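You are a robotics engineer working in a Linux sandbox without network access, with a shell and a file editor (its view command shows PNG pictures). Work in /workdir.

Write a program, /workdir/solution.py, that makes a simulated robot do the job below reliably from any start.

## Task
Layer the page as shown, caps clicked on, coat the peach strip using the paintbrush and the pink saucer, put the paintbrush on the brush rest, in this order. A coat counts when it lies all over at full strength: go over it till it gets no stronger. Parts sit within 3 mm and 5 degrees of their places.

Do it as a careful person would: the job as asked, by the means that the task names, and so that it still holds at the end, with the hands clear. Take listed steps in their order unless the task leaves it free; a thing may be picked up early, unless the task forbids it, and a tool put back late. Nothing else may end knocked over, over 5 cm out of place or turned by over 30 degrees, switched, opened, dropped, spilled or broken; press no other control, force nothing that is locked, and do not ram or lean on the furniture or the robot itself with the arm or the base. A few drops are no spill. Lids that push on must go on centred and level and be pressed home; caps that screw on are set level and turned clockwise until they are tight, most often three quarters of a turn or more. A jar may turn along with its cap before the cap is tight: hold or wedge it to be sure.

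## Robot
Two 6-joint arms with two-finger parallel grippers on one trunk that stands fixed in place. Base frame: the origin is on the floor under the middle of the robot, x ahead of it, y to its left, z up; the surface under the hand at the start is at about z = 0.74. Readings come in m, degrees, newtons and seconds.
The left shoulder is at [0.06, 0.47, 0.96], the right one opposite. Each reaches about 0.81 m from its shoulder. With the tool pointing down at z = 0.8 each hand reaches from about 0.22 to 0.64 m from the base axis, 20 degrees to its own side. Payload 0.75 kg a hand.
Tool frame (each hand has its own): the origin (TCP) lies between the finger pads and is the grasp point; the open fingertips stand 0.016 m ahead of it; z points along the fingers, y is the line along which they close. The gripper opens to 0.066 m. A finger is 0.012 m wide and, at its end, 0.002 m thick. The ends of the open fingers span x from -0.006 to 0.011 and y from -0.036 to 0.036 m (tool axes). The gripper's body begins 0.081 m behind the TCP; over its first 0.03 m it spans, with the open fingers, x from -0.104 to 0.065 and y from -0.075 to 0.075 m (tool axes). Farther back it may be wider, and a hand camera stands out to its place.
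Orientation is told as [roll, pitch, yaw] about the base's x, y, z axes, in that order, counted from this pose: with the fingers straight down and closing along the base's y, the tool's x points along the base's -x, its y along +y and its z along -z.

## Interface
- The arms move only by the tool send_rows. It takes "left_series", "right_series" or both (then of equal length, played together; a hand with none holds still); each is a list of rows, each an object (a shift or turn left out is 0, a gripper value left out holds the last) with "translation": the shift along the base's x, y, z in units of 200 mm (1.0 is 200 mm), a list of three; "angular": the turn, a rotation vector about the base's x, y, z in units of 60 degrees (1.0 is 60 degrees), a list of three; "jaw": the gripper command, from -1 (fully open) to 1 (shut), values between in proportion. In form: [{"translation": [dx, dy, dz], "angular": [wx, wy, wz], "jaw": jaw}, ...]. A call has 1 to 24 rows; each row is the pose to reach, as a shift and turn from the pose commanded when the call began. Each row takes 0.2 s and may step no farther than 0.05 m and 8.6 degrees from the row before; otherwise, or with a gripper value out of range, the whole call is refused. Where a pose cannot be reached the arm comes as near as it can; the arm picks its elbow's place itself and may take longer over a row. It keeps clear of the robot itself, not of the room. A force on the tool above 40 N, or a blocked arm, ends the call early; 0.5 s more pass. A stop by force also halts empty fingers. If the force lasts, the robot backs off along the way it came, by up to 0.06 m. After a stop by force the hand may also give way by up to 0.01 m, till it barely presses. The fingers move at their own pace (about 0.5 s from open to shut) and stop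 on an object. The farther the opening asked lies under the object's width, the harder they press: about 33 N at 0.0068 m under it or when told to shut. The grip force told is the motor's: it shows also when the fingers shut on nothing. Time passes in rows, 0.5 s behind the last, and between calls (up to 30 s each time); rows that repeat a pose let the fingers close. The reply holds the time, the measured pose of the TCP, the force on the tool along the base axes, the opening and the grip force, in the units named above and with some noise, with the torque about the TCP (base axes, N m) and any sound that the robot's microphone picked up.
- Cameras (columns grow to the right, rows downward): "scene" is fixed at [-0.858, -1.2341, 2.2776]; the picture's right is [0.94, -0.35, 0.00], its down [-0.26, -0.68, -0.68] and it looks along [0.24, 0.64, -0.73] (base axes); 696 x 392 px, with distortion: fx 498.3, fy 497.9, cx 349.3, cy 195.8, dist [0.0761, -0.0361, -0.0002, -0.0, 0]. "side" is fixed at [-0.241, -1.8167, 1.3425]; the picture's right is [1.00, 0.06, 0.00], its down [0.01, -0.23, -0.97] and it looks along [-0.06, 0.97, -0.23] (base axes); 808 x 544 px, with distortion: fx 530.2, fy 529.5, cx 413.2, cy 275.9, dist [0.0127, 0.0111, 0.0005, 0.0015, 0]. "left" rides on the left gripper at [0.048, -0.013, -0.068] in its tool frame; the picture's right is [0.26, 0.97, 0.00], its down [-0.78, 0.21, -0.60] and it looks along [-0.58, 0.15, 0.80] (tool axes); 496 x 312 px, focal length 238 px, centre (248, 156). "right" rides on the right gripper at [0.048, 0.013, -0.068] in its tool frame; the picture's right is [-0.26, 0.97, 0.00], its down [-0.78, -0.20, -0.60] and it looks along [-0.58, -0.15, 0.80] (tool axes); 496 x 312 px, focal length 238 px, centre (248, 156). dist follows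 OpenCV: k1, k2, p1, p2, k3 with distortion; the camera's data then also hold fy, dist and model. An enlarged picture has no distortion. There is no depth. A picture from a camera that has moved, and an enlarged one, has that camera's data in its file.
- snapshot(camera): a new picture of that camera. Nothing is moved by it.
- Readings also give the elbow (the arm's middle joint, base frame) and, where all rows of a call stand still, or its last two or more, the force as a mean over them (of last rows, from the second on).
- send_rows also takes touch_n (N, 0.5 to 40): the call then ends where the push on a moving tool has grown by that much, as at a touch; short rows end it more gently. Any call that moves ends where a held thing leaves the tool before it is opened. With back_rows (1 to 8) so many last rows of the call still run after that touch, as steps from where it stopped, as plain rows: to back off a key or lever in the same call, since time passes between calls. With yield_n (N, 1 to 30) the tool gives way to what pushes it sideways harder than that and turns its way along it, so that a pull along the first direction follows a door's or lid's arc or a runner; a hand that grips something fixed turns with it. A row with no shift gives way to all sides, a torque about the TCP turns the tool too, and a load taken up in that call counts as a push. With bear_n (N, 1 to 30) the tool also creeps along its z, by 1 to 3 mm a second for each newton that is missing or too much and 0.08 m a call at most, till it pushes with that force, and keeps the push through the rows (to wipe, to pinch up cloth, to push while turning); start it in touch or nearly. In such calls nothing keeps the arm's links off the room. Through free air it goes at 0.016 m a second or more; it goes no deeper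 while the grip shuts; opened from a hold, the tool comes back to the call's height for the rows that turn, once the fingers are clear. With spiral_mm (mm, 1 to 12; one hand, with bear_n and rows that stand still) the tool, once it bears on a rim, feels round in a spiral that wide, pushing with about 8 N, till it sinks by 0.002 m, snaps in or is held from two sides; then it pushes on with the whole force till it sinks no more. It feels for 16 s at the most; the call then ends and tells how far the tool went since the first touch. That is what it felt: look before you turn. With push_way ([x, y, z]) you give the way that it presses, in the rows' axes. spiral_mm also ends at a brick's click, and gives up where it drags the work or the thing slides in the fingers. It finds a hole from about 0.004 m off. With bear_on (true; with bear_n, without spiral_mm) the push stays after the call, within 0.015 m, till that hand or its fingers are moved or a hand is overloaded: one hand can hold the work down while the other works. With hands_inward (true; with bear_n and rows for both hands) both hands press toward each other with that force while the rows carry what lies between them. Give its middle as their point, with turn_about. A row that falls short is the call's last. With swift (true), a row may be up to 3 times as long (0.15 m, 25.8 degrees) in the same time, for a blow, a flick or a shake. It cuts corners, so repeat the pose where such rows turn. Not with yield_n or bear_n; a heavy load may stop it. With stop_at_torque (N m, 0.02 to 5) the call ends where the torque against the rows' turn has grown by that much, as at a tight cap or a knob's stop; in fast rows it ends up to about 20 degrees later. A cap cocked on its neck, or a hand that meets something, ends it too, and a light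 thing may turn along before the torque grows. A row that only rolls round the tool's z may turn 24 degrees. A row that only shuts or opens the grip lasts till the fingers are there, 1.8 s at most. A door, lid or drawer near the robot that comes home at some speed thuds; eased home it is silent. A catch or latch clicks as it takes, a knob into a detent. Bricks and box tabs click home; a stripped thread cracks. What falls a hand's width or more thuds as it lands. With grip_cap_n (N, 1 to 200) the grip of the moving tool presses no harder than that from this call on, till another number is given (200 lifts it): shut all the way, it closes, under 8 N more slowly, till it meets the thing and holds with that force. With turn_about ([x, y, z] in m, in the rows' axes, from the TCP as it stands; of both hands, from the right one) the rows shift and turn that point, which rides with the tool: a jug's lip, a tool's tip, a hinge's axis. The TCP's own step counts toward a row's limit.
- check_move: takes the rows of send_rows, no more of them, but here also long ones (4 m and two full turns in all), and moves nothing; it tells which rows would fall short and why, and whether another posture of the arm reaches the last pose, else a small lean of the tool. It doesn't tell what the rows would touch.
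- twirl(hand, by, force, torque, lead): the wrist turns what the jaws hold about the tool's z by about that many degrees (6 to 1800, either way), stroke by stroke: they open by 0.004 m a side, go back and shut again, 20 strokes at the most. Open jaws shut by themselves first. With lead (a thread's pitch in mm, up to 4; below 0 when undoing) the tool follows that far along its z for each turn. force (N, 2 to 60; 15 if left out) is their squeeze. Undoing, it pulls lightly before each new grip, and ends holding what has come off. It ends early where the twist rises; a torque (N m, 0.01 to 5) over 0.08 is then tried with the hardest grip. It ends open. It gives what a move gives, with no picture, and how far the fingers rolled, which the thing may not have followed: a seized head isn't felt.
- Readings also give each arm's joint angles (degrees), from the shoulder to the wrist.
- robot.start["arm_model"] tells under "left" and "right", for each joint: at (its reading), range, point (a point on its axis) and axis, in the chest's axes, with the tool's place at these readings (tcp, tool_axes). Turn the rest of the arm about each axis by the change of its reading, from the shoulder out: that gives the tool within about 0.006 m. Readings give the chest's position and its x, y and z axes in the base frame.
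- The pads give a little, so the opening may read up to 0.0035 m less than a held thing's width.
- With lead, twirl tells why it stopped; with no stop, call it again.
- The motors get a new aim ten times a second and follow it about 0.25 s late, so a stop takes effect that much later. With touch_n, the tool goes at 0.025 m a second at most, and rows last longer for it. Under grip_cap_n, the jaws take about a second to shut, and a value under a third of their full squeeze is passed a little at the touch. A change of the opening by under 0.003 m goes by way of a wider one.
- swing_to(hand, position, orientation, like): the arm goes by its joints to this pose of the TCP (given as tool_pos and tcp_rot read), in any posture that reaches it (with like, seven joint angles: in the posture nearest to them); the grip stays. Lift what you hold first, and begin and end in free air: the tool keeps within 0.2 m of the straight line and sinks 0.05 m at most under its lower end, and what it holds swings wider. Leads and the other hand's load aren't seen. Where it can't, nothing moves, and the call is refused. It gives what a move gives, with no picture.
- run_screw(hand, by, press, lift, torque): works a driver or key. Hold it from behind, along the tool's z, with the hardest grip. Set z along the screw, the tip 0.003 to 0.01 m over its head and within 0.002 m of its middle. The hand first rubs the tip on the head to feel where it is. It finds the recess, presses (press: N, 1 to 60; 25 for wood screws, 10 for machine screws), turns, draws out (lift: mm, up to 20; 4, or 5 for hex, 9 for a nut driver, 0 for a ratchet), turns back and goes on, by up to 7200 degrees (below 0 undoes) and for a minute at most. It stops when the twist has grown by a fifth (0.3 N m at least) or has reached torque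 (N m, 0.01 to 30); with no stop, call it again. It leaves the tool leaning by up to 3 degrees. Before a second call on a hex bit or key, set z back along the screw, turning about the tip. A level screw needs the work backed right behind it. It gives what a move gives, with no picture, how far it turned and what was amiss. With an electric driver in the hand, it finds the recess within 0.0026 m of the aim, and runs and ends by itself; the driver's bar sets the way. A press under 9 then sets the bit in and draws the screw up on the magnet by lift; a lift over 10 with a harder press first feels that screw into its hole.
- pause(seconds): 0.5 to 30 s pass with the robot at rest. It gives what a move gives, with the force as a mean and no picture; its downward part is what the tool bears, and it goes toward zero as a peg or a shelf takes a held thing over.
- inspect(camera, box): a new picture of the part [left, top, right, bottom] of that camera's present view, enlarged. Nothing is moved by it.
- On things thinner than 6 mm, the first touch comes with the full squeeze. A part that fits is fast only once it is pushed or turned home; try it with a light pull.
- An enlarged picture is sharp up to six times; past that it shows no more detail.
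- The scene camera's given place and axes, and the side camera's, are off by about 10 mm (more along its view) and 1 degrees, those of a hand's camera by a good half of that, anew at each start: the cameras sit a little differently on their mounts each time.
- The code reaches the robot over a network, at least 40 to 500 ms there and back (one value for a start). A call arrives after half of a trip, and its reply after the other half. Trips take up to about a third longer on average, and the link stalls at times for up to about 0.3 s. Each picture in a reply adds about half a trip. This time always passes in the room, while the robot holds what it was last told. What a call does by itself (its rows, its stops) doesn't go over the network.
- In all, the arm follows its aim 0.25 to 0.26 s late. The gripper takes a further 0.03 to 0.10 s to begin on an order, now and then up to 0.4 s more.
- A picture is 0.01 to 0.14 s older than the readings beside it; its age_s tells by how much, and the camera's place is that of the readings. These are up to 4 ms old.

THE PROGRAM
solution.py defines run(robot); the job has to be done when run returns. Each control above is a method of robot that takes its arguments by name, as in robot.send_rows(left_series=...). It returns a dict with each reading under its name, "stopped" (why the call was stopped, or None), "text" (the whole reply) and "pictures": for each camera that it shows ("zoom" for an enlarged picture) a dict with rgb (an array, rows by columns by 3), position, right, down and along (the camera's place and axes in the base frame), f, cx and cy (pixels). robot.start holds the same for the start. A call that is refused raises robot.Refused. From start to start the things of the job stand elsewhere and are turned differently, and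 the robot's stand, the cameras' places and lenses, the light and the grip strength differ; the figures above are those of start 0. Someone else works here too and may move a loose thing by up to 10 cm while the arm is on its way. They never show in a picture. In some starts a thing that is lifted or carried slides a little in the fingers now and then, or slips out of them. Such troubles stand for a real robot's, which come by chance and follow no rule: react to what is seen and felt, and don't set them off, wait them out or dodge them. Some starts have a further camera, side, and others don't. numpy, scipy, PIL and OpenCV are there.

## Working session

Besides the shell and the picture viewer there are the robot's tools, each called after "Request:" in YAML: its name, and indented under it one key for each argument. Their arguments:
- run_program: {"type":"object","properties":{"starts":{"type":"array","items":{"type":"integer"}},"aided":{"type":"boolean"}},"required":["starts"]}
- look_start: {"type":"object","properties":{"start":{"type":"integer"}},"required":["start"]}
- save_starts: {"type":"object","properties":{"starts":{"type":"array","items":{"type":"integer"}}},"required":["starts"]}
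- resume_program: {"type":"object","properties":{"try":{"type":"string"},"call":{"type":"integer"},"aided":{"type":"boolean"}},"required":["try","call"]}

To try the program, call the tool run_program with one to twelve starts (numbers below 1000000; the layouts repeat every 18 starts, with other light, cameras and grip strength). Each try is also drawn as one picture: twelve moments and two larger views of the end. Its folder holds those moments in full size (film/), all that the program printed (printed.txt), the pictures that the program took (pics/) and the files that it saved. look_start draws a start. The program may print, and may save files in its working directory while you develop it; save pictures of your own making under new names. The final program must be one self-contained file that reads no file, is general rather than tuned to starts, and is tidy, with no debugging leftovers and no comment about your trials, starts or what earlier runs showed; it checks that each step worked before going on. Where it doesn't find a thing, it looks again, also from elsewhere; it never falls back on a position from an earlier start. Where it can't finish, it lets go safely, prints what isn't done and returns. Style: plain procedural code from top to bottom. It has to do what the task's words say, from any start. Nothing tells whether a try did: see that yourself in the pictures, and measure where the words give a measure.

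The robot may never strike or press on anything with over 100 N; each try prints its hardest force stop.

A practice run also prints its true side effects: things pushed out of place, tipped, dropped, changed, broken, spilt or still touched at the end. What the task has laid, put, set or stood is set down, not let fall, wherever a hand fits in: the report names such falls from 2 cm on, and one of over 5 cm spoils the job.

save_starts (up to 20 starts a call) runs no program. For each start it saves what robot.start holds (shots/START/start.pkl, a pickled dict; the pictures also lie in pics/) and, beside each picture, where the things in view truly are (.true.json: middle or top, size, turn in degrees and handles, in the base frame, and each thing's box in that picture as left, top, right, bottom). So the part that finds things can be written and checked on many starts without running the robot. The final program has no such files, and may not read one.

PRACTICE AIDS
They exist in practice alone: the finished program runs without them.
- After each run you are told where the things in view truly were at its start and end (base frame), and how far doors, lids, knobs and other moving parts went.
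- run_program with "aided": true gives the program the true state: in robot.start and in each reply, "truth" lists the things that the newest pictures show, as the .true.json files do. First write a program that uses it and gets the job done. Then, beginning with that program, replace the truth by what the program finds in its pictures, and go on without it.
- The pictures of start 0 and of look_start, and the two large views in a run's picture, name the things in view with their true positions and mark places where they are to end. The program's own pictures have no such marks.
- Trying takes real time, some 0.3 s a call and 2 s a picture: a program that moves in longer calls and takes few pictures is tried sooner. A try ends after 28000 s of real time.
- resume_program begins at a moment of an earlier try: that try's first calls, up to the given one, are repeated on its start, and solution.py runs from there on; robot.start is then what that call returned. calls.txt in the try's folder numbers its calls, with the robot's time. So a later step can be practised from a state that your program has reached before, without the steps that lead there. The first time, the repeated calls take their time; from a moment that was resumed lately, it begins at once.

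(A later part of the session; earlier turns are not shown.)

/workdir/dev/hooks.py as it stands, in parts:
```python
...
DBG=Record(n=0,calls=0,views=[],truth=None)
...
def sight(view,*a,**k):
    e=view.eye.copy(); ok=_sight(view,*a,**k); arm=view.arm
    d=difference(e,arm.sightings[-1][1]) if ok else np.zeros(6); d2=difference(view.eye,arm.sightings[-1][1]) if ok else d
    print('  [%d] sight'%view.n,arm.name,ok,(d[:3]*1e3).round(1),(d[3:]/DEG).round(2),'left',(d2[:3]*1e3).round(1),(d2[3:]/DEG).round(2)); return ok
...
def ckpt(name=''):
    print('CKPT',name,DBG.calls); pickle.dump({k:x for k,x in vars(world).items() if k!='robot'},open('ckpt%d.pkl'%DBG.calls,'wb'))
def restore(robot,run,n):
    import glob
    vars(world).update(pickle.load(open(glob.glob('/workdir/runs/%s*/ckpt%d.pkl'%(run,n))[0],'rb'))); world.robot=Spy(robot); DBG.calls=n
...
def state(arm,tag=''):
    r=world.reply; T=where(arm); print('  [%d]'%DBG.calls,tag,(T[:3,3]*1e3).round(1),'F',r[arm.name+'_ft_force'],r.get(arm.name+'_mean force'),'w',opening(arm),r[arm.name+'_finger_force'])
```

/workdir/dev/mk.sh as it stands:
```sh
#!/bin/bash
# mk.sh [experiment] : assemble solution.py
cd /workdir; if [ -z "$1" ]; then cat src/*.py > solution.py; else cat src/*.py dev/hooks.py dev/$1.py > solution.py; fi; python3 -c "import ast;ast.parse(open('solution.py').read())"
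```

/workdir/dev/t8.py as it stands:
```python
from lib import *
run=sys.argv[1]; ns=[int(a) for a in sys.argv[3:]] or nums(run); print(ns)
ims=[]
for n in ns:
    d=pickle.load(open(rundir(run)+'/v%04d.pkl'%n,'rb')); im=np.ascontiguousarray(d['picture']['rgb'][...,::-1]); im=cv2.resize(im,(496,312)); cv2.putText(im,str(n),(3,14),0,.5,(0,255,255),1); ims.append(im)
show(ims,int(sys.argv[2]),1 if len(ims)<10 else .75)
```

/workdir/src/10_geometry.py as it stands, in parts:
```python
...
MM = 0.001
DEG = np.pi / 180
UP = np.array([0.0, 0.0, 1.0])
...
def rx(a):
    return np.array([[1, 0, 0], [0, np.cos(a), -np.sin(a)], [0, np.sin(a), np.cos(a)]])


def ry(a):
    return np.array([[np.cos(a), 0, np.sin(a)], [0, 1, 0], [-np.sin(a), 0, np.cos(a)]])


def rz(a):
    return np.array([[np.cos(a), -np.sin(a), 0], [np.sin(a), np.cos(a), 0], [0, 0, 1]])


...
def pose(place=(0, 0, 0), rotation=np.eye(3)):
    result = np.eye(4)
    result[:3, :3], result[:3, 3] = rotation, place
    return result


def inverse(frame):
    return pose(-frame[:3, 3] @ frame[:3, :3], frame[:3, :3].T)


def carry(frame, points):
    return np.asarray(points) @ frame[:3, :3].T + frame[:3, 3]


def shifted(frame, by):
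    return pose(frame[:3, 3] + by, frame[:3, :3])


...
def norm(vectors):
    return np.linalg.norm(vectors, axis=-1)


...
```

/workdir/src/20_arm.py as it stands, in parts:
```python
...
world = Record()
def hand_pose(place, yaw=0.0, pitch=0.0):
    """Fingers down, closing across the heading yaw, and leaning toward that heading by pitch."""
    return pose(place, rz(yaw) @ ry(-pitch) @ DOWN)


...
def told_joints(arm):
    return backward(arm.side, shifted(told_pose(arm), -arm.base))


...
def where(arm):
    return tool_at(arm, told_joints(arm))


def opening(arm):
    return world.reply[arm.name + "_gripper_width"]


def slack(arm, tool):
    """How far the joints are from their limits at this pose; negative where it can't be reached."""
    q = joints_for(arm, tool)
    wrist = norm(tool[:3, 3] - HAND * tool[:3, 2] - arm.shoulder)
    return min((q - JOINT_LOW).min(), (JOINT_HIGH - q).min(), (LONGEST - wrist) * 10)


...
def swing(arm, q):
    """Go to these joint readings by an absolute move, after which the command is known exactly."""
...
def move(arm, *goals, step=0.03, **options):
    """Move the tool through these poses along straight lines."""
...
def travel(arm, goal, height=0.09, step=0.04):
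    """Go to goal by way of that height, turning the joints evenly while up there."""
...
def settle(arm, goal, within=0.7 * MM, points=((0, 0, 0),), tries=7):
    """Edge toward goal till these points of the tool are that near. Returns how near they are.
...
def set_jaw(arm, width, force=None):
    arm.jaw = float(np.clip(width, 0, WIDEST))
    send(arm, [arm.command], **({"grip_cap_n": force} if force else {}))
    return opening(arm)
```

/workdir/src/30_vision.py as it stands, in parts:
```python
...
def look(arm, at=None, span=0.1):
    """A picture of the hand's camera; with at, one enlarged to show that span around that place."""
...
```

View /workdir/view/a.png

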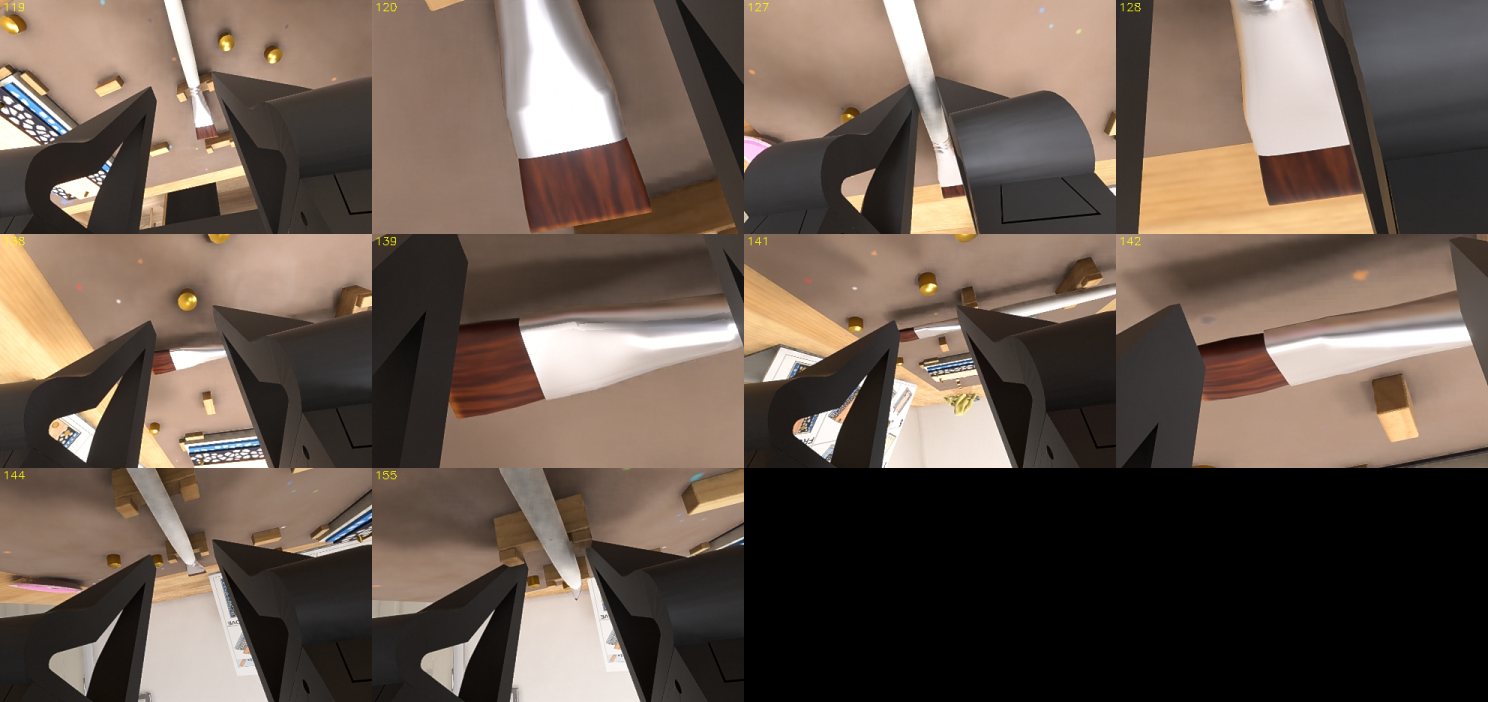

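```bash
cd /workdir; cat > dev/x10.py <<'E'
def brush_at(tip,yaw,slope): return pose(tip,rz(yaw*DEG)@ry(slope*DEG))@pose([-.115,0,0])
def tr(name,cam):
    r=world.robot.snapshot(camera=cam)
    for t in r.get('truth',[]):
        if name in t['name'] and 'rest' not in t['name']: print('   T',t['name'],t.get('centre'),t.get('yaw'),t.get('tilt'),t.get('pivot',''),t.get('now',''))
def run(robot):
    restore(robot,'023',115); DBG.calls=142; L,R=world.left,world.right; arm=R; arm.jaw=.03; swing(arm,told_joints(arm))
    B2=pose([-.024,-.235,.030])
    G=hand_pose([-.015,0,.003],0,45*DEG)
    travel(arm,shifted(B2@G,.03*UP)); move(arm,shifted(B2@G,.004*UP),step=.015); settle(arm,B2@G); state(arm,'at'); set_jaw(arm,0,200); state(arm,'gripped'); 
    if opening(arm)>.02: return
    G=inverse(B2)@where(arm)
    move(arm,shifted(B2@G,.08*UP)); look(arm);  tr('brush','right'); world.G=G
    travel(L,hand_pose([-.02,.10,.13],-80*DEG,5*DEG)); v=look(L); sight(v); ckpt()
    S=np.array([.056,-.43,0]); 
    print(slack(arm,brush_at(S+[0,0,.03],20,55)@G))
    travel(arm,brush_at(S+[0,0,.04],20,55)@G,.2)
    for z in (.016,.012,.009,.006):
        T=brush_at(S+[0,0,z],20,55)@G; move(arm,T,step=.01); settle(arm,T,1.5*MM); state(arm,'dip %g'%z); tr('brush','right'); look(arm,S+[0,0,.012],.1)
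    move(arm,brush_at(S+[0,0,.08],20,55)@G)
    travel(arm,brush_at([0,0,.06],40,38)@G,.2); look(L); look(L,[0,0,.06],.08); ckpt()
    for z,y in ((.034,.018),(.031,0),(.027,-.018)):
        T=brush_at([.05,y,z],20,36)@G; print('slack',slack(arm,T)); move(arm,shifted(T,.015*UP)); move(arm,T,step=.01); settle(arm,T,1*MM); state(arm,'touch %g'%z); tr('brush','left'); look(L,[.05,y,.033],.08)
        T=brush_at([-.05,y,z],20,36)@G; move(arm,T,step=.01); state(arm,'end'); tr('brush','left'); move(arm,shifted(T,.03*UP)); look(L,[0,0,.033],.24)
E
dev/mk.sh x10
```

```text
(no output)
```

Request:
resume_program:
  try: "028_start0"
  call: 142
  aided: true

```text
start 0: the program ran to its end; ended at 323 s after 67 calls; force stops 0; side effects: page brush is still touched; picture: runs/029_start0/film.png
truly, at the start (base frame, m): blue strip middle [0.44, 0.275, 0.763], turned -90.0 degrees; blue strip middle [0.44, -0.1, 0.763], turned -90.0 degrees; black strip middle [0.44, 0.355, 0.763], turned -90.0 degrees; black strip middle [0.44, 0.425, 0.763], turned -90.0 degrees; peach strip middle [0.44, 0.188, 0.763], turned -90.0 degrees; post cap middle [0.461, -0.264, 0.755], turned 53.0 degrees; post cap middle [0.576, -0.062, 0.755], turned -141.0 degrees; post cap middle [0.283, 0.088, 0.747], turned 86.0 degrees; post cap middle [0.49, -0.226, 0.755], turned -106.0 degrees; post cap middle [0.407, -0.405, 0.746], turned 103.0 degrees; paintbrush middle [0.514, -0.193, 0.769], turned 171.0 degrees; pink saucer middle [0.496, -0.38, 0.753], turned 12.0 degrees; brush rest top [0.415, -0.185, 0.765], turned 90.0 degrees; paintbrush bristles middle [0.41, -0.177, 0.773], turned to 0.1 degrees (shut -45.0, open 45.0); journal with brass posts middle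 [0.44, 0.05, 0.765], turned -90.0 degrees; brown work board middle [0.44, 0.05, 0.755], turned -90.0 degrees
truly, at the end (base frame, m): blue strip middle [0.44, 0.09, 0.763], turned -90.0 degrees; blue strip middle [0.44, 0.01, 0.763], turned -90.0 degrees; black strip middle [0.441, 0.009, 0.767], turned -90.0 degrees; black strip middle [0.44, 0.09, 0.767], turned -90.0 degrees; peach strip middle [0.44, 0.049, 0.771], turned -90.0 degrees; post cap middle [0.461, -0.264, 0.755], turned 53.0 degrees; post cap middle [0.576, -0.062, 0.755], turned -141.0 degrees; post cap middle [0.569, -0.196, 0.755], turned -89.0 degrees; post cap middle [0.283, 0.088, 0.747], turned 86.0 degrees; post cap middle [0.49, -0.226, 0.755], turned -106.0 degrees; post cap middle [0.407, -0.405, 0.746], turned 103.0 degrees; paintbrush middle [0.305, 0.002, 0.868], turned 20.0 degrees; pink saucer middle [0.496, -0.38, 0.753], turned 12.0 degrees; brush rest top [0.415, -0.185, 0.765], turned 90.0 degrees; paintbrush bristles middle [0.389, 0.032, 0.813], turned to 0.1 degrees (shut -45.0, open 45.0); journal with brass posts middle [0.44, 0.05, 0.765], turned -90.0 degrees
truly, parts that move: paintbrush bristles turns from -45 (shut) to 45 (open) degrees: 0.1 at the start, -38.1 to 0.1 on the way, 0.1 at the end
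234.6   33.2] F [-0.5, -0.6, 0.8] [-0.87, -0.98, 1.16] w 0.0103 32.5
   T paintbrush [0.416, -0.183, 0.85] -1.0 5  
   T paintbrush bristles [0.521, -0.184, 0.851] None None [0.513, -0.184, 0.851] 0.1
  [153] sight left True [-0.8  0.6 -1. ] [0.04 0.17 0.05] left [-0.7  0.4 -0.8] [0.05 0.16 0.02]
CKPT  153
0.8468391095236201
  [155] dip 0.016 [ -11.  -453.9  123.8] F [0.2, 0.6, 0.9] None w 0.0083 33.4
   T paintbrush [0.436, -0.401, 0.852] 20.0 62  
   T paintbrush bristles [0.496, -0.382, 0.768] None None [0.489, -0.382, 0.773] -22.1
  [158] dip 0.012 [ -10.6 -453.9  119.9] F [-1.1, 0.1, 0.4] None w 0.0083 33.1
   T paintbrush [0.437, -0.401, 0.848] 20.0 61  
   T paintbrush bristles [0.498, -0.382, 0.766] None None [0.49, -0.382, 0.77] -30.5
  [161] dip 0.009 [ -10.9 -454.3  118.5] F [-1.4, 0.0, 1.8] None w 0.0083 33.5
   T paintbrush [0.437, -0.402, 0.847] 20.0 61  
   T paintbrush bristles [0.499, -0.382, 0.766] None None [0.491, -0.382, 0.769] -32.3
  [164] dip 0.006 [ -10.6 -454.9  114.4] F [-0.6, 0.0, 1.4] None w 0.0083 32.9
   T paintbrush [0.437, -0.402, 0.843] 20.0 59  
   T paintbrush bristles [0.501, -0.382, 0.764] None None [0.493, -0.381, 0.767] -37.7
CKPT  170
slack 0.12832095784668152
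  [179] touch 0.034 [-45.2  -8.5 134.2] F [-4.2, -3.7, 10.9] None w 0.008 33.3
   T paintbrush [0.407, 0.046, 0.867] 20.0 44  
   T paintbrush bristles [0.493, 0.078, 0.817] None None [0.486, 0.075, 0.821] 0.1
  [182] end [-107.7  -26.7  135. ] F [4.5, -5.9, 12.6] None w 0.008 32.8
   T paintbrush [0.345, 0.026, 0.869] 15.0 44  
   T paintbrush bristles [0.434, 0.05, 0.818] None None [0.427, 0.048, 0.822] 0.1
slack 0.2799790014278545
  [194] touch 0.031 [-74.2 -12.8 120.8] F [-6.7, 1.3, 8.9] None w 0.008 33.0
   T paintbrush [0.377, 0.043, 0.854] 25.0 44  
   T paintbrush bristles [0.46, 0.08, 0.801] None None [0.453, 0.077, 0.805] 0.1
  [197] end [-146.5  -34.3  109.3] F [0.4, -0.1, 0.4] None w 0.008 32.5
   T paintbrush [0.305, 0.02, 0.842] 20.0 44  
   T paintbrush bristles [0.389, 0.05, 0.788] None None [0.383, 0.048, 0.792] 0.1
slack 0.3444990112706602
  [203] touch 0.027 [-46.7 -52.7 106.4] F [2.3, 3.6, -1.1] None w 0.008 32.7
   T paintbrush [0.405, 0.001, 0.839] 20.0 44  
   T paintbrush bristles [0.49, 0.031, 0.785] None None [0.483, 0.029, 0.789] -2.8
  [206] end [-146.1  -51.7  105.4] F [1.3, 2.4, 0.3] None w 0.008 33.3
   T paintbrush [0.306, 0.002, 0.838] 20.0 44  
   T paintbrush bristles [0.39, 0.033, 0.785] None None [0.383, 0.031, 0.788] -4.3
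```

```bash
cd /workdir/dev; head -22 ../runs/029*/printed.txt; python3 t8.py 029 4
```

```text
  [147] at [ -39.3 -235.6   32.5] F [-1.5, -0.9, 1.3] None w 0.0305 0.0
  [148] gripped [ -38.5 -234.6   33.2] F [-0.5, -0.6, 0.8] [-0.87, -0.98, 1.16] w 0.0103 32.5
   T paintbrush [0.416, -0.183, 0.85] -1.0 5  
   T paintbrush bristles [0.521, -0.184, 0.851] None None [0.513, -0.184, 0.851] 0.1
  [153] sight left True [-0.8  0.6 -1. ] [0.04 0.17 0.05] left [-0.7  0.4 -0.8] [0.05 0.16 0.02]
CKPT  153
0.8468391095236201
  [155] dip 0.016 [ -11.  -453.9  123.8] F [0.2, 0.6, 0.9] None w 0.0083 33.4
   T paintbrush [0.436, -0.401, 0.852] 20.0 62  
   T paintbrush bristles [0.496, -0.382, 0.768] None None [0.489, -0.382, 0.773] -22.1
  [158] dip 0.012 [ -10.6 -453.9  119.9] F [-1.1, 0.1, 0.4] None w 0.0083 33.1
   T paintbrush [0.437, -0.401, 0.848] 20.0 61  
   T paintbrush bristles [0.498, -0.382, 0.766] None None [0.49, -0.382, 0.77] -30.5
  [161] dip 0.009 [ -10.9 -454.3  118.5] F [-1.4, 0.0, 1.8] None w 0.0083 33.5
   T paintbrush [0.437, -0.402, 0.847] 20.0 61  
   T paintbrush bristles [0.499, -0.382, 0.766] None None [0.491, -0.382, 0.769] -32.3
  [164] dip 0.006 [ -10.6 -454.9  114.4] F [-0.6, 0.0, 1.4] None w 0.0083 32.9
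   T paintbrush [0.437, -0.402, 0.843] 20.0 59  
   T paintbrush bristles [0.501, -0.382, 0.764] None None [0.493, -0.381, 0.767] -37.7
CKPT  170
slack 0.12832095784668152
  [179] touch 0.034 [-45.2  -8.5 134.2] F [-4.2, -3.7, 10.9] None w 0.008 33.3
[150, 153, 157, 160, 163, 166, 169, 170, 181, 185, 196, 200, 205, 209]
```

View /workdir/view/a.png

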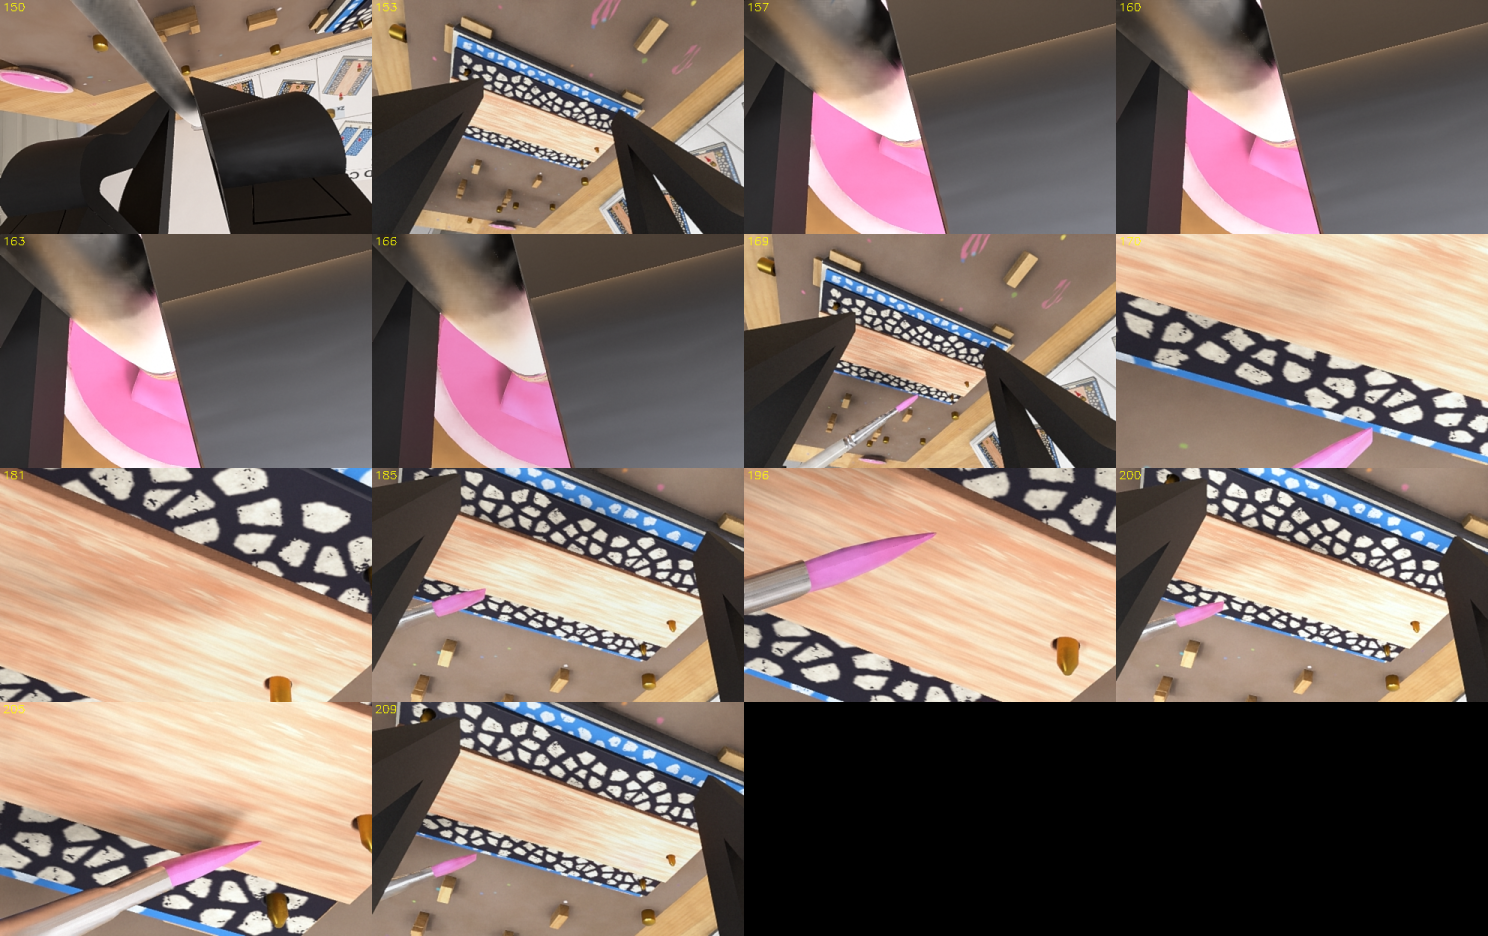

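```bash
cd /workdir/dev; python3 t8.py 029 2 200 209 196 205; cp ../view/a.png ../view/b.png; python3 - <<'E'
import cv2
a=cv2.imread('/workdir/view/b.png'); cv2.imwrite('/workdir/view/a.png',cv2.resize(a,None,fx=1.4,fy=1.4,interpolation=cv2.INTER_CUBIC))
E
```

```text
[200, 209, 196, 205]
```

View /workdir/view/a.png

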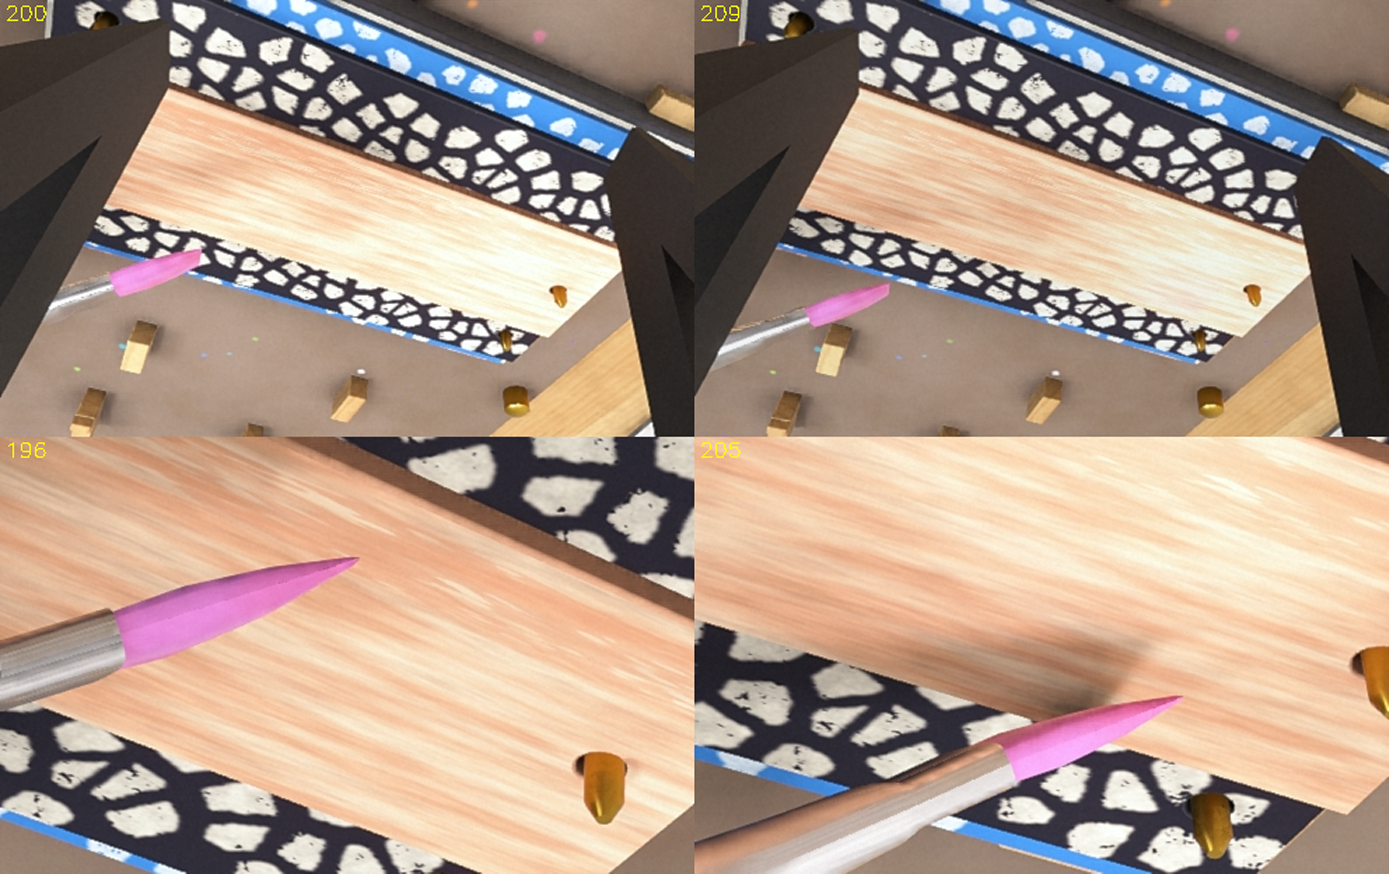

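```bash
cd /workdir; cat > dev/x11.py <<'E'
def brush_at(tip,yaw,slope,roll=0): return pose(tip,rz(yaw*DEG)@ry(slope*DEG)@rx(roll*DEG))@pose([-.118,0,0])
def tr(tag,cam):
    r=world.robot.snapshot(camera=cam); T={t['name']:t for t in r.get('truth',[])}
    if 'paintbrush' in T and 'paintbrush bristles' in T:
        b,h=T['paintbrush'],T['paintbrush bristles']; c=np.array(b['centre'])-[.44,.05,.74]; p=np.array(h['pivot'])-[.44,.05,.74]
        W=where(world.right); Ti=inverse(W)
        print('   T',tag,'pivot',(p*1e3).round(),'bend',h['now'],'in tool: centre',(carry(Ti,c)*1e3).round(),'pivot',(carry(Ti,p)*1e3).round(),'axis',(np.array(h['axis'])@W[:3,:3]).round(2),'w',opening(world.right))
    else: print('   T',tag,'unseen')
def run(robot):
    restore(robot,'029',153); L,R=world.left,world.right; arm=R; G=world.G
    tr('start','scene')
    travel(L,hand_pose([.02,.19,.13],-90*DEG,5*DEG)); v=look(L); sight(v); tr('waited','scene')
    S=np.array([.056,-.43,0]); 
    travel(arm,brush_at(S+[0,0,.04],20,55)@G,.2); tr('over','right')
    for z in (.022,.018,):
        T=brush_at(S+[0,0,z],20,55)@G; move(arm,T,step=.01); tr('dip %g'%z,'right'); look(arm,S+[0,0,.012],.1)
    move(arm,brush_at(S+[0,0,.08],20,55)@G)
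    travel(arm,brush_at([0,0,.06],40,38)@G,.2); look(L,[0,0,.04],.24); tr('back','left'); ckpt()
    for z,y in ((.029,.018),(.026,0),(.022,-.018)):
        T=brush_at([.05,y,z],20,38)@G; move(arm,shifted(T,.02*UP)); move(arm,T,step=.01); state(arm,'touch %g'%z); tr('touch','left')
        T=brush_at([-.05,y,z],20,38)@G; move(arm,T,step=.01); tr('end','left'); move(arm,shifted(T,.03*UP)); look(L,[0,0,.033],.24)
E
dev/mk.sh x11
```

```text
(no output)
```

Request:
resume_program:
  try: "029_start0"
  call: 153
  aided: true

```text
start 0: the program ran to its end; ended at 299 s after 37 calls; force stops 0; side effects: page brush is still touched; picture: runs/030_start0/film.png
truly, at the start (base frame, m): blue strip middle [0.44, 0.275, 0.763], turned -90.0 degrees; blue strip middle [0.44, -0.1, 0.763], turned -90.0 degrees; black strip middle [0.44, 0.355, 0.763], turned -90.0 degrees; black strip middle [0.44, 0.425, 0.763], turned -90.0 degrees; peach strip middle [0.44, 0.188, 0.763], turned -90.0 degrees; post cap middle [0.461, -0.264, 0.755], turned 53.0 degrees; post cap middle [0.576, -0.062, 0.755], turned -141.0 degrees; post cap middle [0.283, 0.088, 0.747], turned 86.0 degrees; post cap middle [0.49, -0.226, 0.755], turned -106.0 degrees; post cap middle [0.407, -0.405, 0.746], turned 103.0 degrees; paintbrush middle [0.514, -0.193, 0.769], turned 171.0 degrees; pink saucer middle [0.496, -0.38, 0.753], turned 12.0 degrees; brush rest top [0.415, -0.185, 0.765], turned 90.0 degrees; paintbrush bristles middle [0.41, -0.177, 0.773], turned to 0.1 degrees (shut -45.0, open 45.0); journal with brass posts middle [0.44, 0.05, 0.765], turned -90.0 degrees; brown work board middle [0.44, 0.05, 0.755], turned -90.0 degrees
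truly, at the end (base frame, m): blue strip middle [0.44, 0.09, 0.763], turned -90.0 degrees; blue strip middle [0.44, 0.01, 0.763], turned -90.0 degrees; black strip middle [0.441, 0.011, 0.767], turned -90.0 degrees; black strip middle [0.44, 0.09, 0.767], turned -90.0 degrees; peach strip middle [0.44, 0.049, 0.771], turned -90.0 degrees; post cap middle [0.461, -0.264, 0.755], turned 53.0 degrees; post cap middle [0.576, -0.062, 0.755], turned -141.0 degrees; post cap middle [0.569, -0.196, 0.755], turned -89.0 degrees; post cap middle [0.283, 0.088, 0.747], turned 86.0 degrees; post cap middle [0.49, -0.226, 0.755], turned -106.0 degrees; post cap middle [0.407, -0.405, 0.746], turned 103.0 degrees; paintbrush middle [0.304, 0.002, 0.868], turned 21.0 degrees; pink saucer middle [0.496, -0.38, 0.753], turned 12.0 degrees; brush rest top [0.415, -0.185, 0.765], turned 90.0 degrees; paintbrush bristles middle [0.386, 0.034, 0.811], turned to 0.1 degrees (shut -45.0, open 45.0); journal with brass posts middle [0.44, 0.05, 0.765], turned -90.0 degrees
truly, parts that move: paintbrush bristles turns from -45 (shut) to 45 (open) degrees: 0.1 at the start, -18.2 to 0.1 on the way, 0.1 at the end
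   T start pivot [  72. -234.  110.] bend 0.1 in tool: centre [-9.  0. 12.] pivot [-78.  -1.  79.] axis [-0.08  0.99 -0.07] w 0.01
  [156] sight left True [-0.8  0.8 -1.5] [0.07 0.18 0.13] left [-1.1  0.6 -1.4] [0.05 0.18 0.12]
   T waited pivot [  72. -234.  110.] bend 0.1 in tool: centre [-8.  0. 12.] pivot [-79.  -1.  79.] axis [-0.09  0.99 -0.09] w 0.01
   T over pivot [  46. -435.   58.] bend 0.1 in tool: centre [-10.   1.  11.] pivot [-78.   0.  79.] axis [-0.4   0.82 -0.4 ] w 0.0083
   T dip 0.022 pivot [  46. -432.   40.] bend 0.1 in tool: centre [-10.   0.  10.] pivot [-79.  -0.  78.] axis [-0.4   0.82 -0.4 ] w 0.0083
   T dip 0.018 pivot [  47. -432.   38.] bend -6.3 in tool: centre [-10.   0.  11.] pivot [-78.  -0.  78.] axis [-0.4   0.82 -0.4 ] w 0.0083
   T back pivot [-12.  -6.  78.] bend 0.1 in tool: centre [-11.  -0.  11.] pivot [-80.  -0.  78.] axis [-0.39  0.83 -0.4 ] w 0.0083
CKPT  169
  [171] touch 0.029 [-47.4 -15.8 112.3] F [1.1, 4.2, 0.8] None w 0.0083 33.3
   T touch pivot [36. 16. 46.] bend -18.2 in tool: centre [-11.  -0.  11.] pivot [-81.   1.  76.] axis [-0.37  0.84 -0.41] w 0.0083
   T end pivot [-59.  17.  51.] bend 0.1 in tool: centre [-11.  -0.   8.] pivot [-86.   1.  70.] axis [-0.34  0.85 -0.42] w 0.008
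  [178] touch 0.026 [-45.9 -33.2 110.4] F [1.6, 3.1, 0.6] None w 0.008 33.5
   T touch pivot [41.  0. 50.] bend -0.6 in tool: centre [-12.  -0.   9.] pivot [-85.   1.  71.] axis [-0.33  0.85 -0.41] w 0.008
   T end pivot [-60.  -1.  50.] bend 0.1 in tool: centre [-11.  -0.   8.] pivot [-86.   0.  70.] axis [-0.34  0.85 -0.42] w 0.008
  [185] touch 0.022 [-46.5 -51.9 108.4] F [-1.1, -3.1, 0.1] None w 0.008 33.1
   T touch pivot [ 41. -18.  48.] bend -6.2 in tool: centre [-12.   0.   9.] pivot [-86.   1.  71.] axis [-0.34  0.85 -0.41] w 0.008
   T end pivot [-60. -19.  48.] bend -7.9 in tool: centre [-11.  -0.   9.] pivot [-86.   1.  70.] axis [-0.33  0.85 -0.42] w 0.008
```

```bash
cd /workdir/dev; head -8 ../runs/030*/printed.txt; python3 t8.py 030 3
```

```text
   T start pivot [  72. -234.  110.] bend 0.1 in tool: centre [-9.  0. 12.] pivot [-78.  -1.  79.] axis [-0.08  0.99 -0.07] w 0.01
  [156] sight left True [-0.8  0.8 -1.5] [0.07 0.18 0.13] left [-1.1  0.6 -1.4] [0.05 0.18 0.12]
   T waited pivot [  72. -234.  110.] bend 0.1 in tool: centre [-8.  0. 12.] pivot [-79.  -1.  79.] axis [-0.09  0.99 -0.09] w 0.01
   T over pivot [  46. -435.   58.] bend 0.1 in tool: centre [-10.   1.  11.] pivot [-78.   0.  79.] axis [-0.4   0.82 -0.4 ] w 0.0083
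   T dip 0.022 pivot [  46. -432.   40.] bend 0.1 in tool: centre [-10.   0.  10.] pivot [-79.  -0.  78.] axis [-0.4   0.82 -0.4 ] w 0.0083
   T dip 0.018 pivot [  47. -432.   38.] bend -6.3 in tool: centre [-10.   0.  11.] pivot [-78.  -0.  78.] axis [-0.4   0.82 -0.4 ] w 0.0083
   T back pivot [-12.  -6.  78.] bend 0.1 in tool: centre [-11.  -0.  11.] pivot [-80.  -0.  78.] axis [-0.39  0.83 -0.4 ] w 0.0083
CKPT  169
[156, 162, 165, 168, 176, 183, 190]
```

View /workdir/view/a.png

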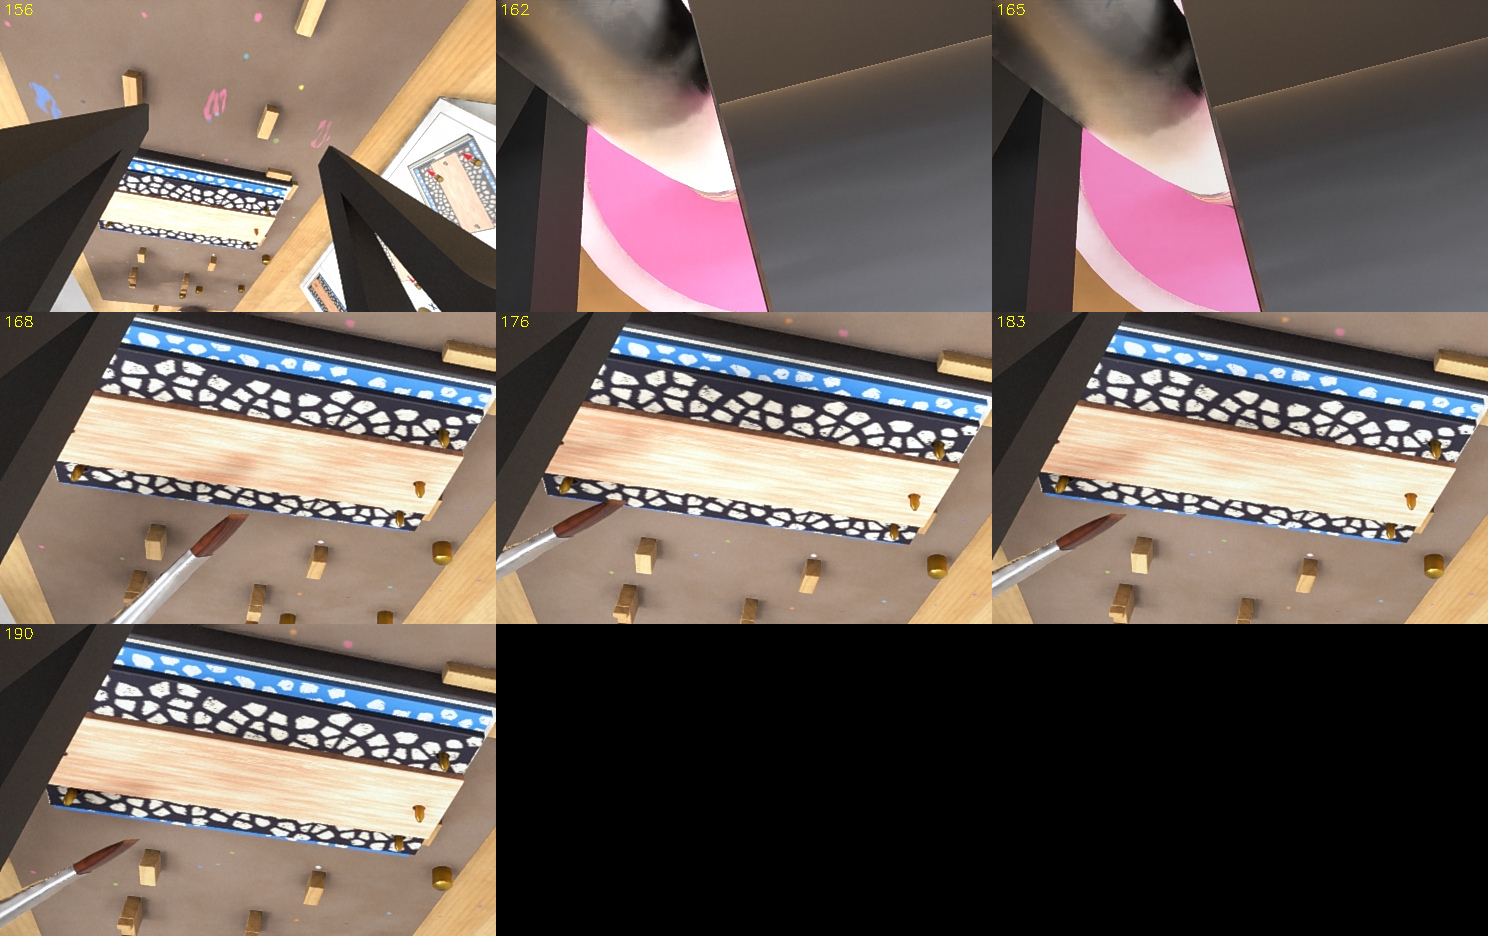

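```bash
cd /workdir; cat > dev/ptools.py <<'E'
def brush_at(tip,yaw,slope,roll=0): return pose(tip,rz(yaw*DEG)@ry(slope*DEG)@rx(roll*DEG))@pose([-.118,0,0])
def tr(tag,cam,J=(.44,.05,.74)):
    r=world.robot.snapshot(camera=cam); T={t['name']:t for t in r.get('truth',[])}
    if 'paintbrush' in T and 'paintbrush bristles' in T:
        b,h=T['paintbrush'],T['paintbrush bristles']; c=np.array(b['centre'])-J; p=np.array(h['pivot'])-J
        W=where(world.right); Ti=inverse(W)
        print('   T',tag,'pivot',(p*1e3).round(),'bend',h['now'],'in tool: c',(carry(Ti,c)*1e3).round(),'p',(carry(Ti,p)*1e3).round(),'ax',(np.array(h['axis'])@W[:3,:3]).round(2),'w',opening(world.right))
        x=(p-c)/norm(p-c); y=np.array(h['axis'],float); y-=x*(x@y); y/=norm(y); y*=np.sign(y@W[:3,1])
        return inverse(pose(p-x*.096,np.array([x,y,np.cross(x,y)]).T))@W
    else: print('   T',tag,'unseen')
E
cat dev/ptools.py - > dev/x12.py <<'E'
def run(robot):
    restore(robot,'030',169); L,R=world.left,world.right; arm=R
    G=tr('start','left')
    S=np.array([.056,-.43,0]); 
    travel(arm,brush_at(S+[0,0,.04],20,55)@G,.2)
    for z in (.014,.011,.008):
        T=brush_at(S+[0,0,z],20,55)@G; move(arm,T,step=.01); tr('dip %g'%z,'right'); look(arm,S+[0,0,.012],.1)
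    move(arm,brush_at(S+[0,0,.08],20,55)@G)
    travel(arm,brush_at([0,0,.06],20,45)@G,.2); look(L,[0,0,.04],.24); G=tr('back','left'); world.G=G; ckpt()
    for z,y in ((.030,.018),(.027,0),(.024,-.018)):
        T=brush_at([.04,y,z],20,45)@G; print('slack',slack(arm,T)); move(arm,shifted(T,.02*UP)); move(arm,T,step=.01); settle(arm,T,1*MM); tr('touch','left')
        T=brush_at([-.05,y,z],20,45)@G; move(arm,T,step=.01); tr('end','left'); move(arm,shifted(T,.03*UP)); look(L,[0,0,.033],.24); G=tr('up','left')
E
dev/mk.sh x12
```

```text
(no output)
```

Request:
resume_program:
  try: "030_start0"
  call: 169
  aided: true

```text
start 0: the program ran to its end; ended at 357 s after 60 calls; force stops 0; side effects: page brush is still touched; picture: runs/031_start0/film.png
truly, at the start (base frame, m): blue strip middle [0.44, 0.275, 0.763], turned -90.0 degrees; blue strip middle [0.44, -0.1, 0.763], turned -90.0 degrees; black strip middle [0.44, 0.355, 0.763], turned -90.0 degrees; black strip middle [0.44, 0.425, 0.763], turned -90.0 degrees; peach strip middle [0.44, 0.188, 0.763], turned -90.0 degrees; post cap middle [0.461, -0.264, 0.755], turned 53.0 degrees; post cap middle [0.576, -0.062, 0.755], turned -141.0 degrees; post cap middle [0.283, 0.088, 0.747], turned 86.0 degrees; post cap middle [0.49, -0.226, 0.755], turned -106.0 degrees; post cap middle [0.407, -0.405, 0.746], turned 103.0 degrees; paintbrush middle [0.514, -0.193, 0.769], turned 171.0 degrees; pink saucer middle [0.496, -0.38, 0.753], turned 12.0 degrees; brush rest top [0.415, -0.185, 0.765], turned 90.0 degrees; paintbrush bristles middle [0.41, -0.177, 0.773], turned to 0.1 degrees (shut -45.0, open 45.0); journal with brass posts middle [0.44, 0.05, 0.765], turned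 -90.0 degrees; brown work board middle [0.44, 0.05, 0.755], turned -90.0 degrees
truly, at the end (base frame, m): blue strip middle [0.44, 0.091, 0.763], turned -90.0 degrees; blue strip middle [0.44, 0.011, 0.763], turned -90.0 degrees; black strip middle [0.441, 0.01, 0.767], turned -90.0 degrees; black strip middle [0.44, 0.091, 0.767], turned -90.0 degrees; peach strip middle [0.441, 0.05, 0.771], turned -90.0 degrees; post cap middle [0.461, -0.264, 0.755], turned 52.0 degrees; post cap middle [0.576, -0.062, 0.755], turned -141.0 degrees; post cap middle [0.569, -0.196, 0.755], turned -89.0 degrees; post cap middle [0.283, 0.088, 0.747], turned 86.0 degrees; post cap middle [0.49, -0.226, 0.755], turned -106.0 degrees; post cap middle [0.407, -0.405, 0.746], turned 103.0 degrees; paintbrush middle [0.284, -0.039, 0.869], turned 5.0 degrees; pink saucer middle [0.496, -0.38, 0.753], turned 12.0 degrees; brush rest top [0.415, -0.185, 0.765], turned 90.0 degrees; paintbrush bristles middle [0.346, -0.034, 0.785], turned to 0.1 degrees (shut -45.0, open 45.0); journal with brass posts middle [0.44, 0.05, 0.765], turned -90.0 degrees
truly, parts that move: paintbrush bristles turns from -45 (shut) to 45 (open) degrees: 0.1 at the start, -31.8 to 0.1 on the way, 0.1 at the end
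   T start pivot [-12.  -6.  78.] bend 0.1 in tool: c [-11.  -0.  11.] p [-80.  -0.  78.] ax [-0.39  0.83 -0.4 ] w 0.0083
   T dip 0.014 pivot [  43. -434.   32.] bend -26.9 in tool: c [-10.  -0.  10.] p [-79.   1.  78.] ax [-0.39  0.83 -0.4 ] w 0.0083
   T dip 0.011 pivot [  44. -433.   31.] bend -30.7 in tool: c [-10.   0.  10.] p [-79.   1.  77.] ax [-0.39  0.83 -0.41] w 0.0083
   T dip 0.008 pivot [  45. -432.   30.] bend -31.6 in tool: c [-10.   1.  10.] p [-81.   0.  75.] ax [-0.38  0.83 -0.41] w 0.0083
   T back pivot [-22. -19.  64.] bend 0.1 in tool: c [-10.  -1.  10.] p [-82.  -1.  74.] ax [-0.37  0.84 -0.4 ] w 0.008
CKPT  184
slack -0.6192938740787068
   T touch pivot [  7. -28.  42.] bend -12.0 in tool: c [-11.  -1.   8.] p [-91.  -4.  62.] ax [-0.31  0.86 -0.41] w 0.008
   T end pivot [-66.   3.  45.] bend -4.7 in tool: c [-11.  -1.  10.] p [-92.  -4.  62.] ax [-0.3   0.85 -0.42] w 0.008
   T up pivot [-69.  -1.  72.] bend 0.1 in tool: c [-10.  -1.   8.] p [-91.  -3.  61.] ax [-0.3   0.85 -0.41] w 0.008
slack -0.6911979850137595
   T touch pivot [  3. -36.  62.] bend 0.1 in tool: c [-9. -1.  5.] p [-102.   -3.   30.] ax [-0.15  0.86 -0.49] w 0.008
   T end pivot [-64.  -4.  63.] bend 0.1 in tool: c [-10.  -1.   6.] p [-103.   -3.   32.] ax [-0.15  0.86 -0.48] w 0.008
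   T up pivot [-67.  -9.  89.] bend 0.1 in tool: c [-10.  -2.   6.] p [-103.   -3.   32.] ax [-0.16  0.86 -0.48] w 0.008
slack -1.0298219241914863
   T touch pivot [-25. -90.  35.] bend 0.1 in tool: c [-10.  -1.   8.] p [-102.   -2.   37.] ax [-0.15  0.86 -0.48] w 0.008
   T end pivot [-82. -85.  29.] bend -0.1 in tool: c [-11.  -2.   6.] p [-96. -10.  52.] ax [-0.32  0.85 -0.42] w 0.0083
   T up pivot [-99. -84.  52.] bend 0.1 in tool: c [-12.  -1.   7.] p [-94.  -8.  56.] ax [-0.31  0.86 -0.4 ] w 0.008
```

```bash
cd /workdir/dev; python3 t8.py 031 3
```

```text
[174, 177, 180, 183, 198, 213, 228]
```

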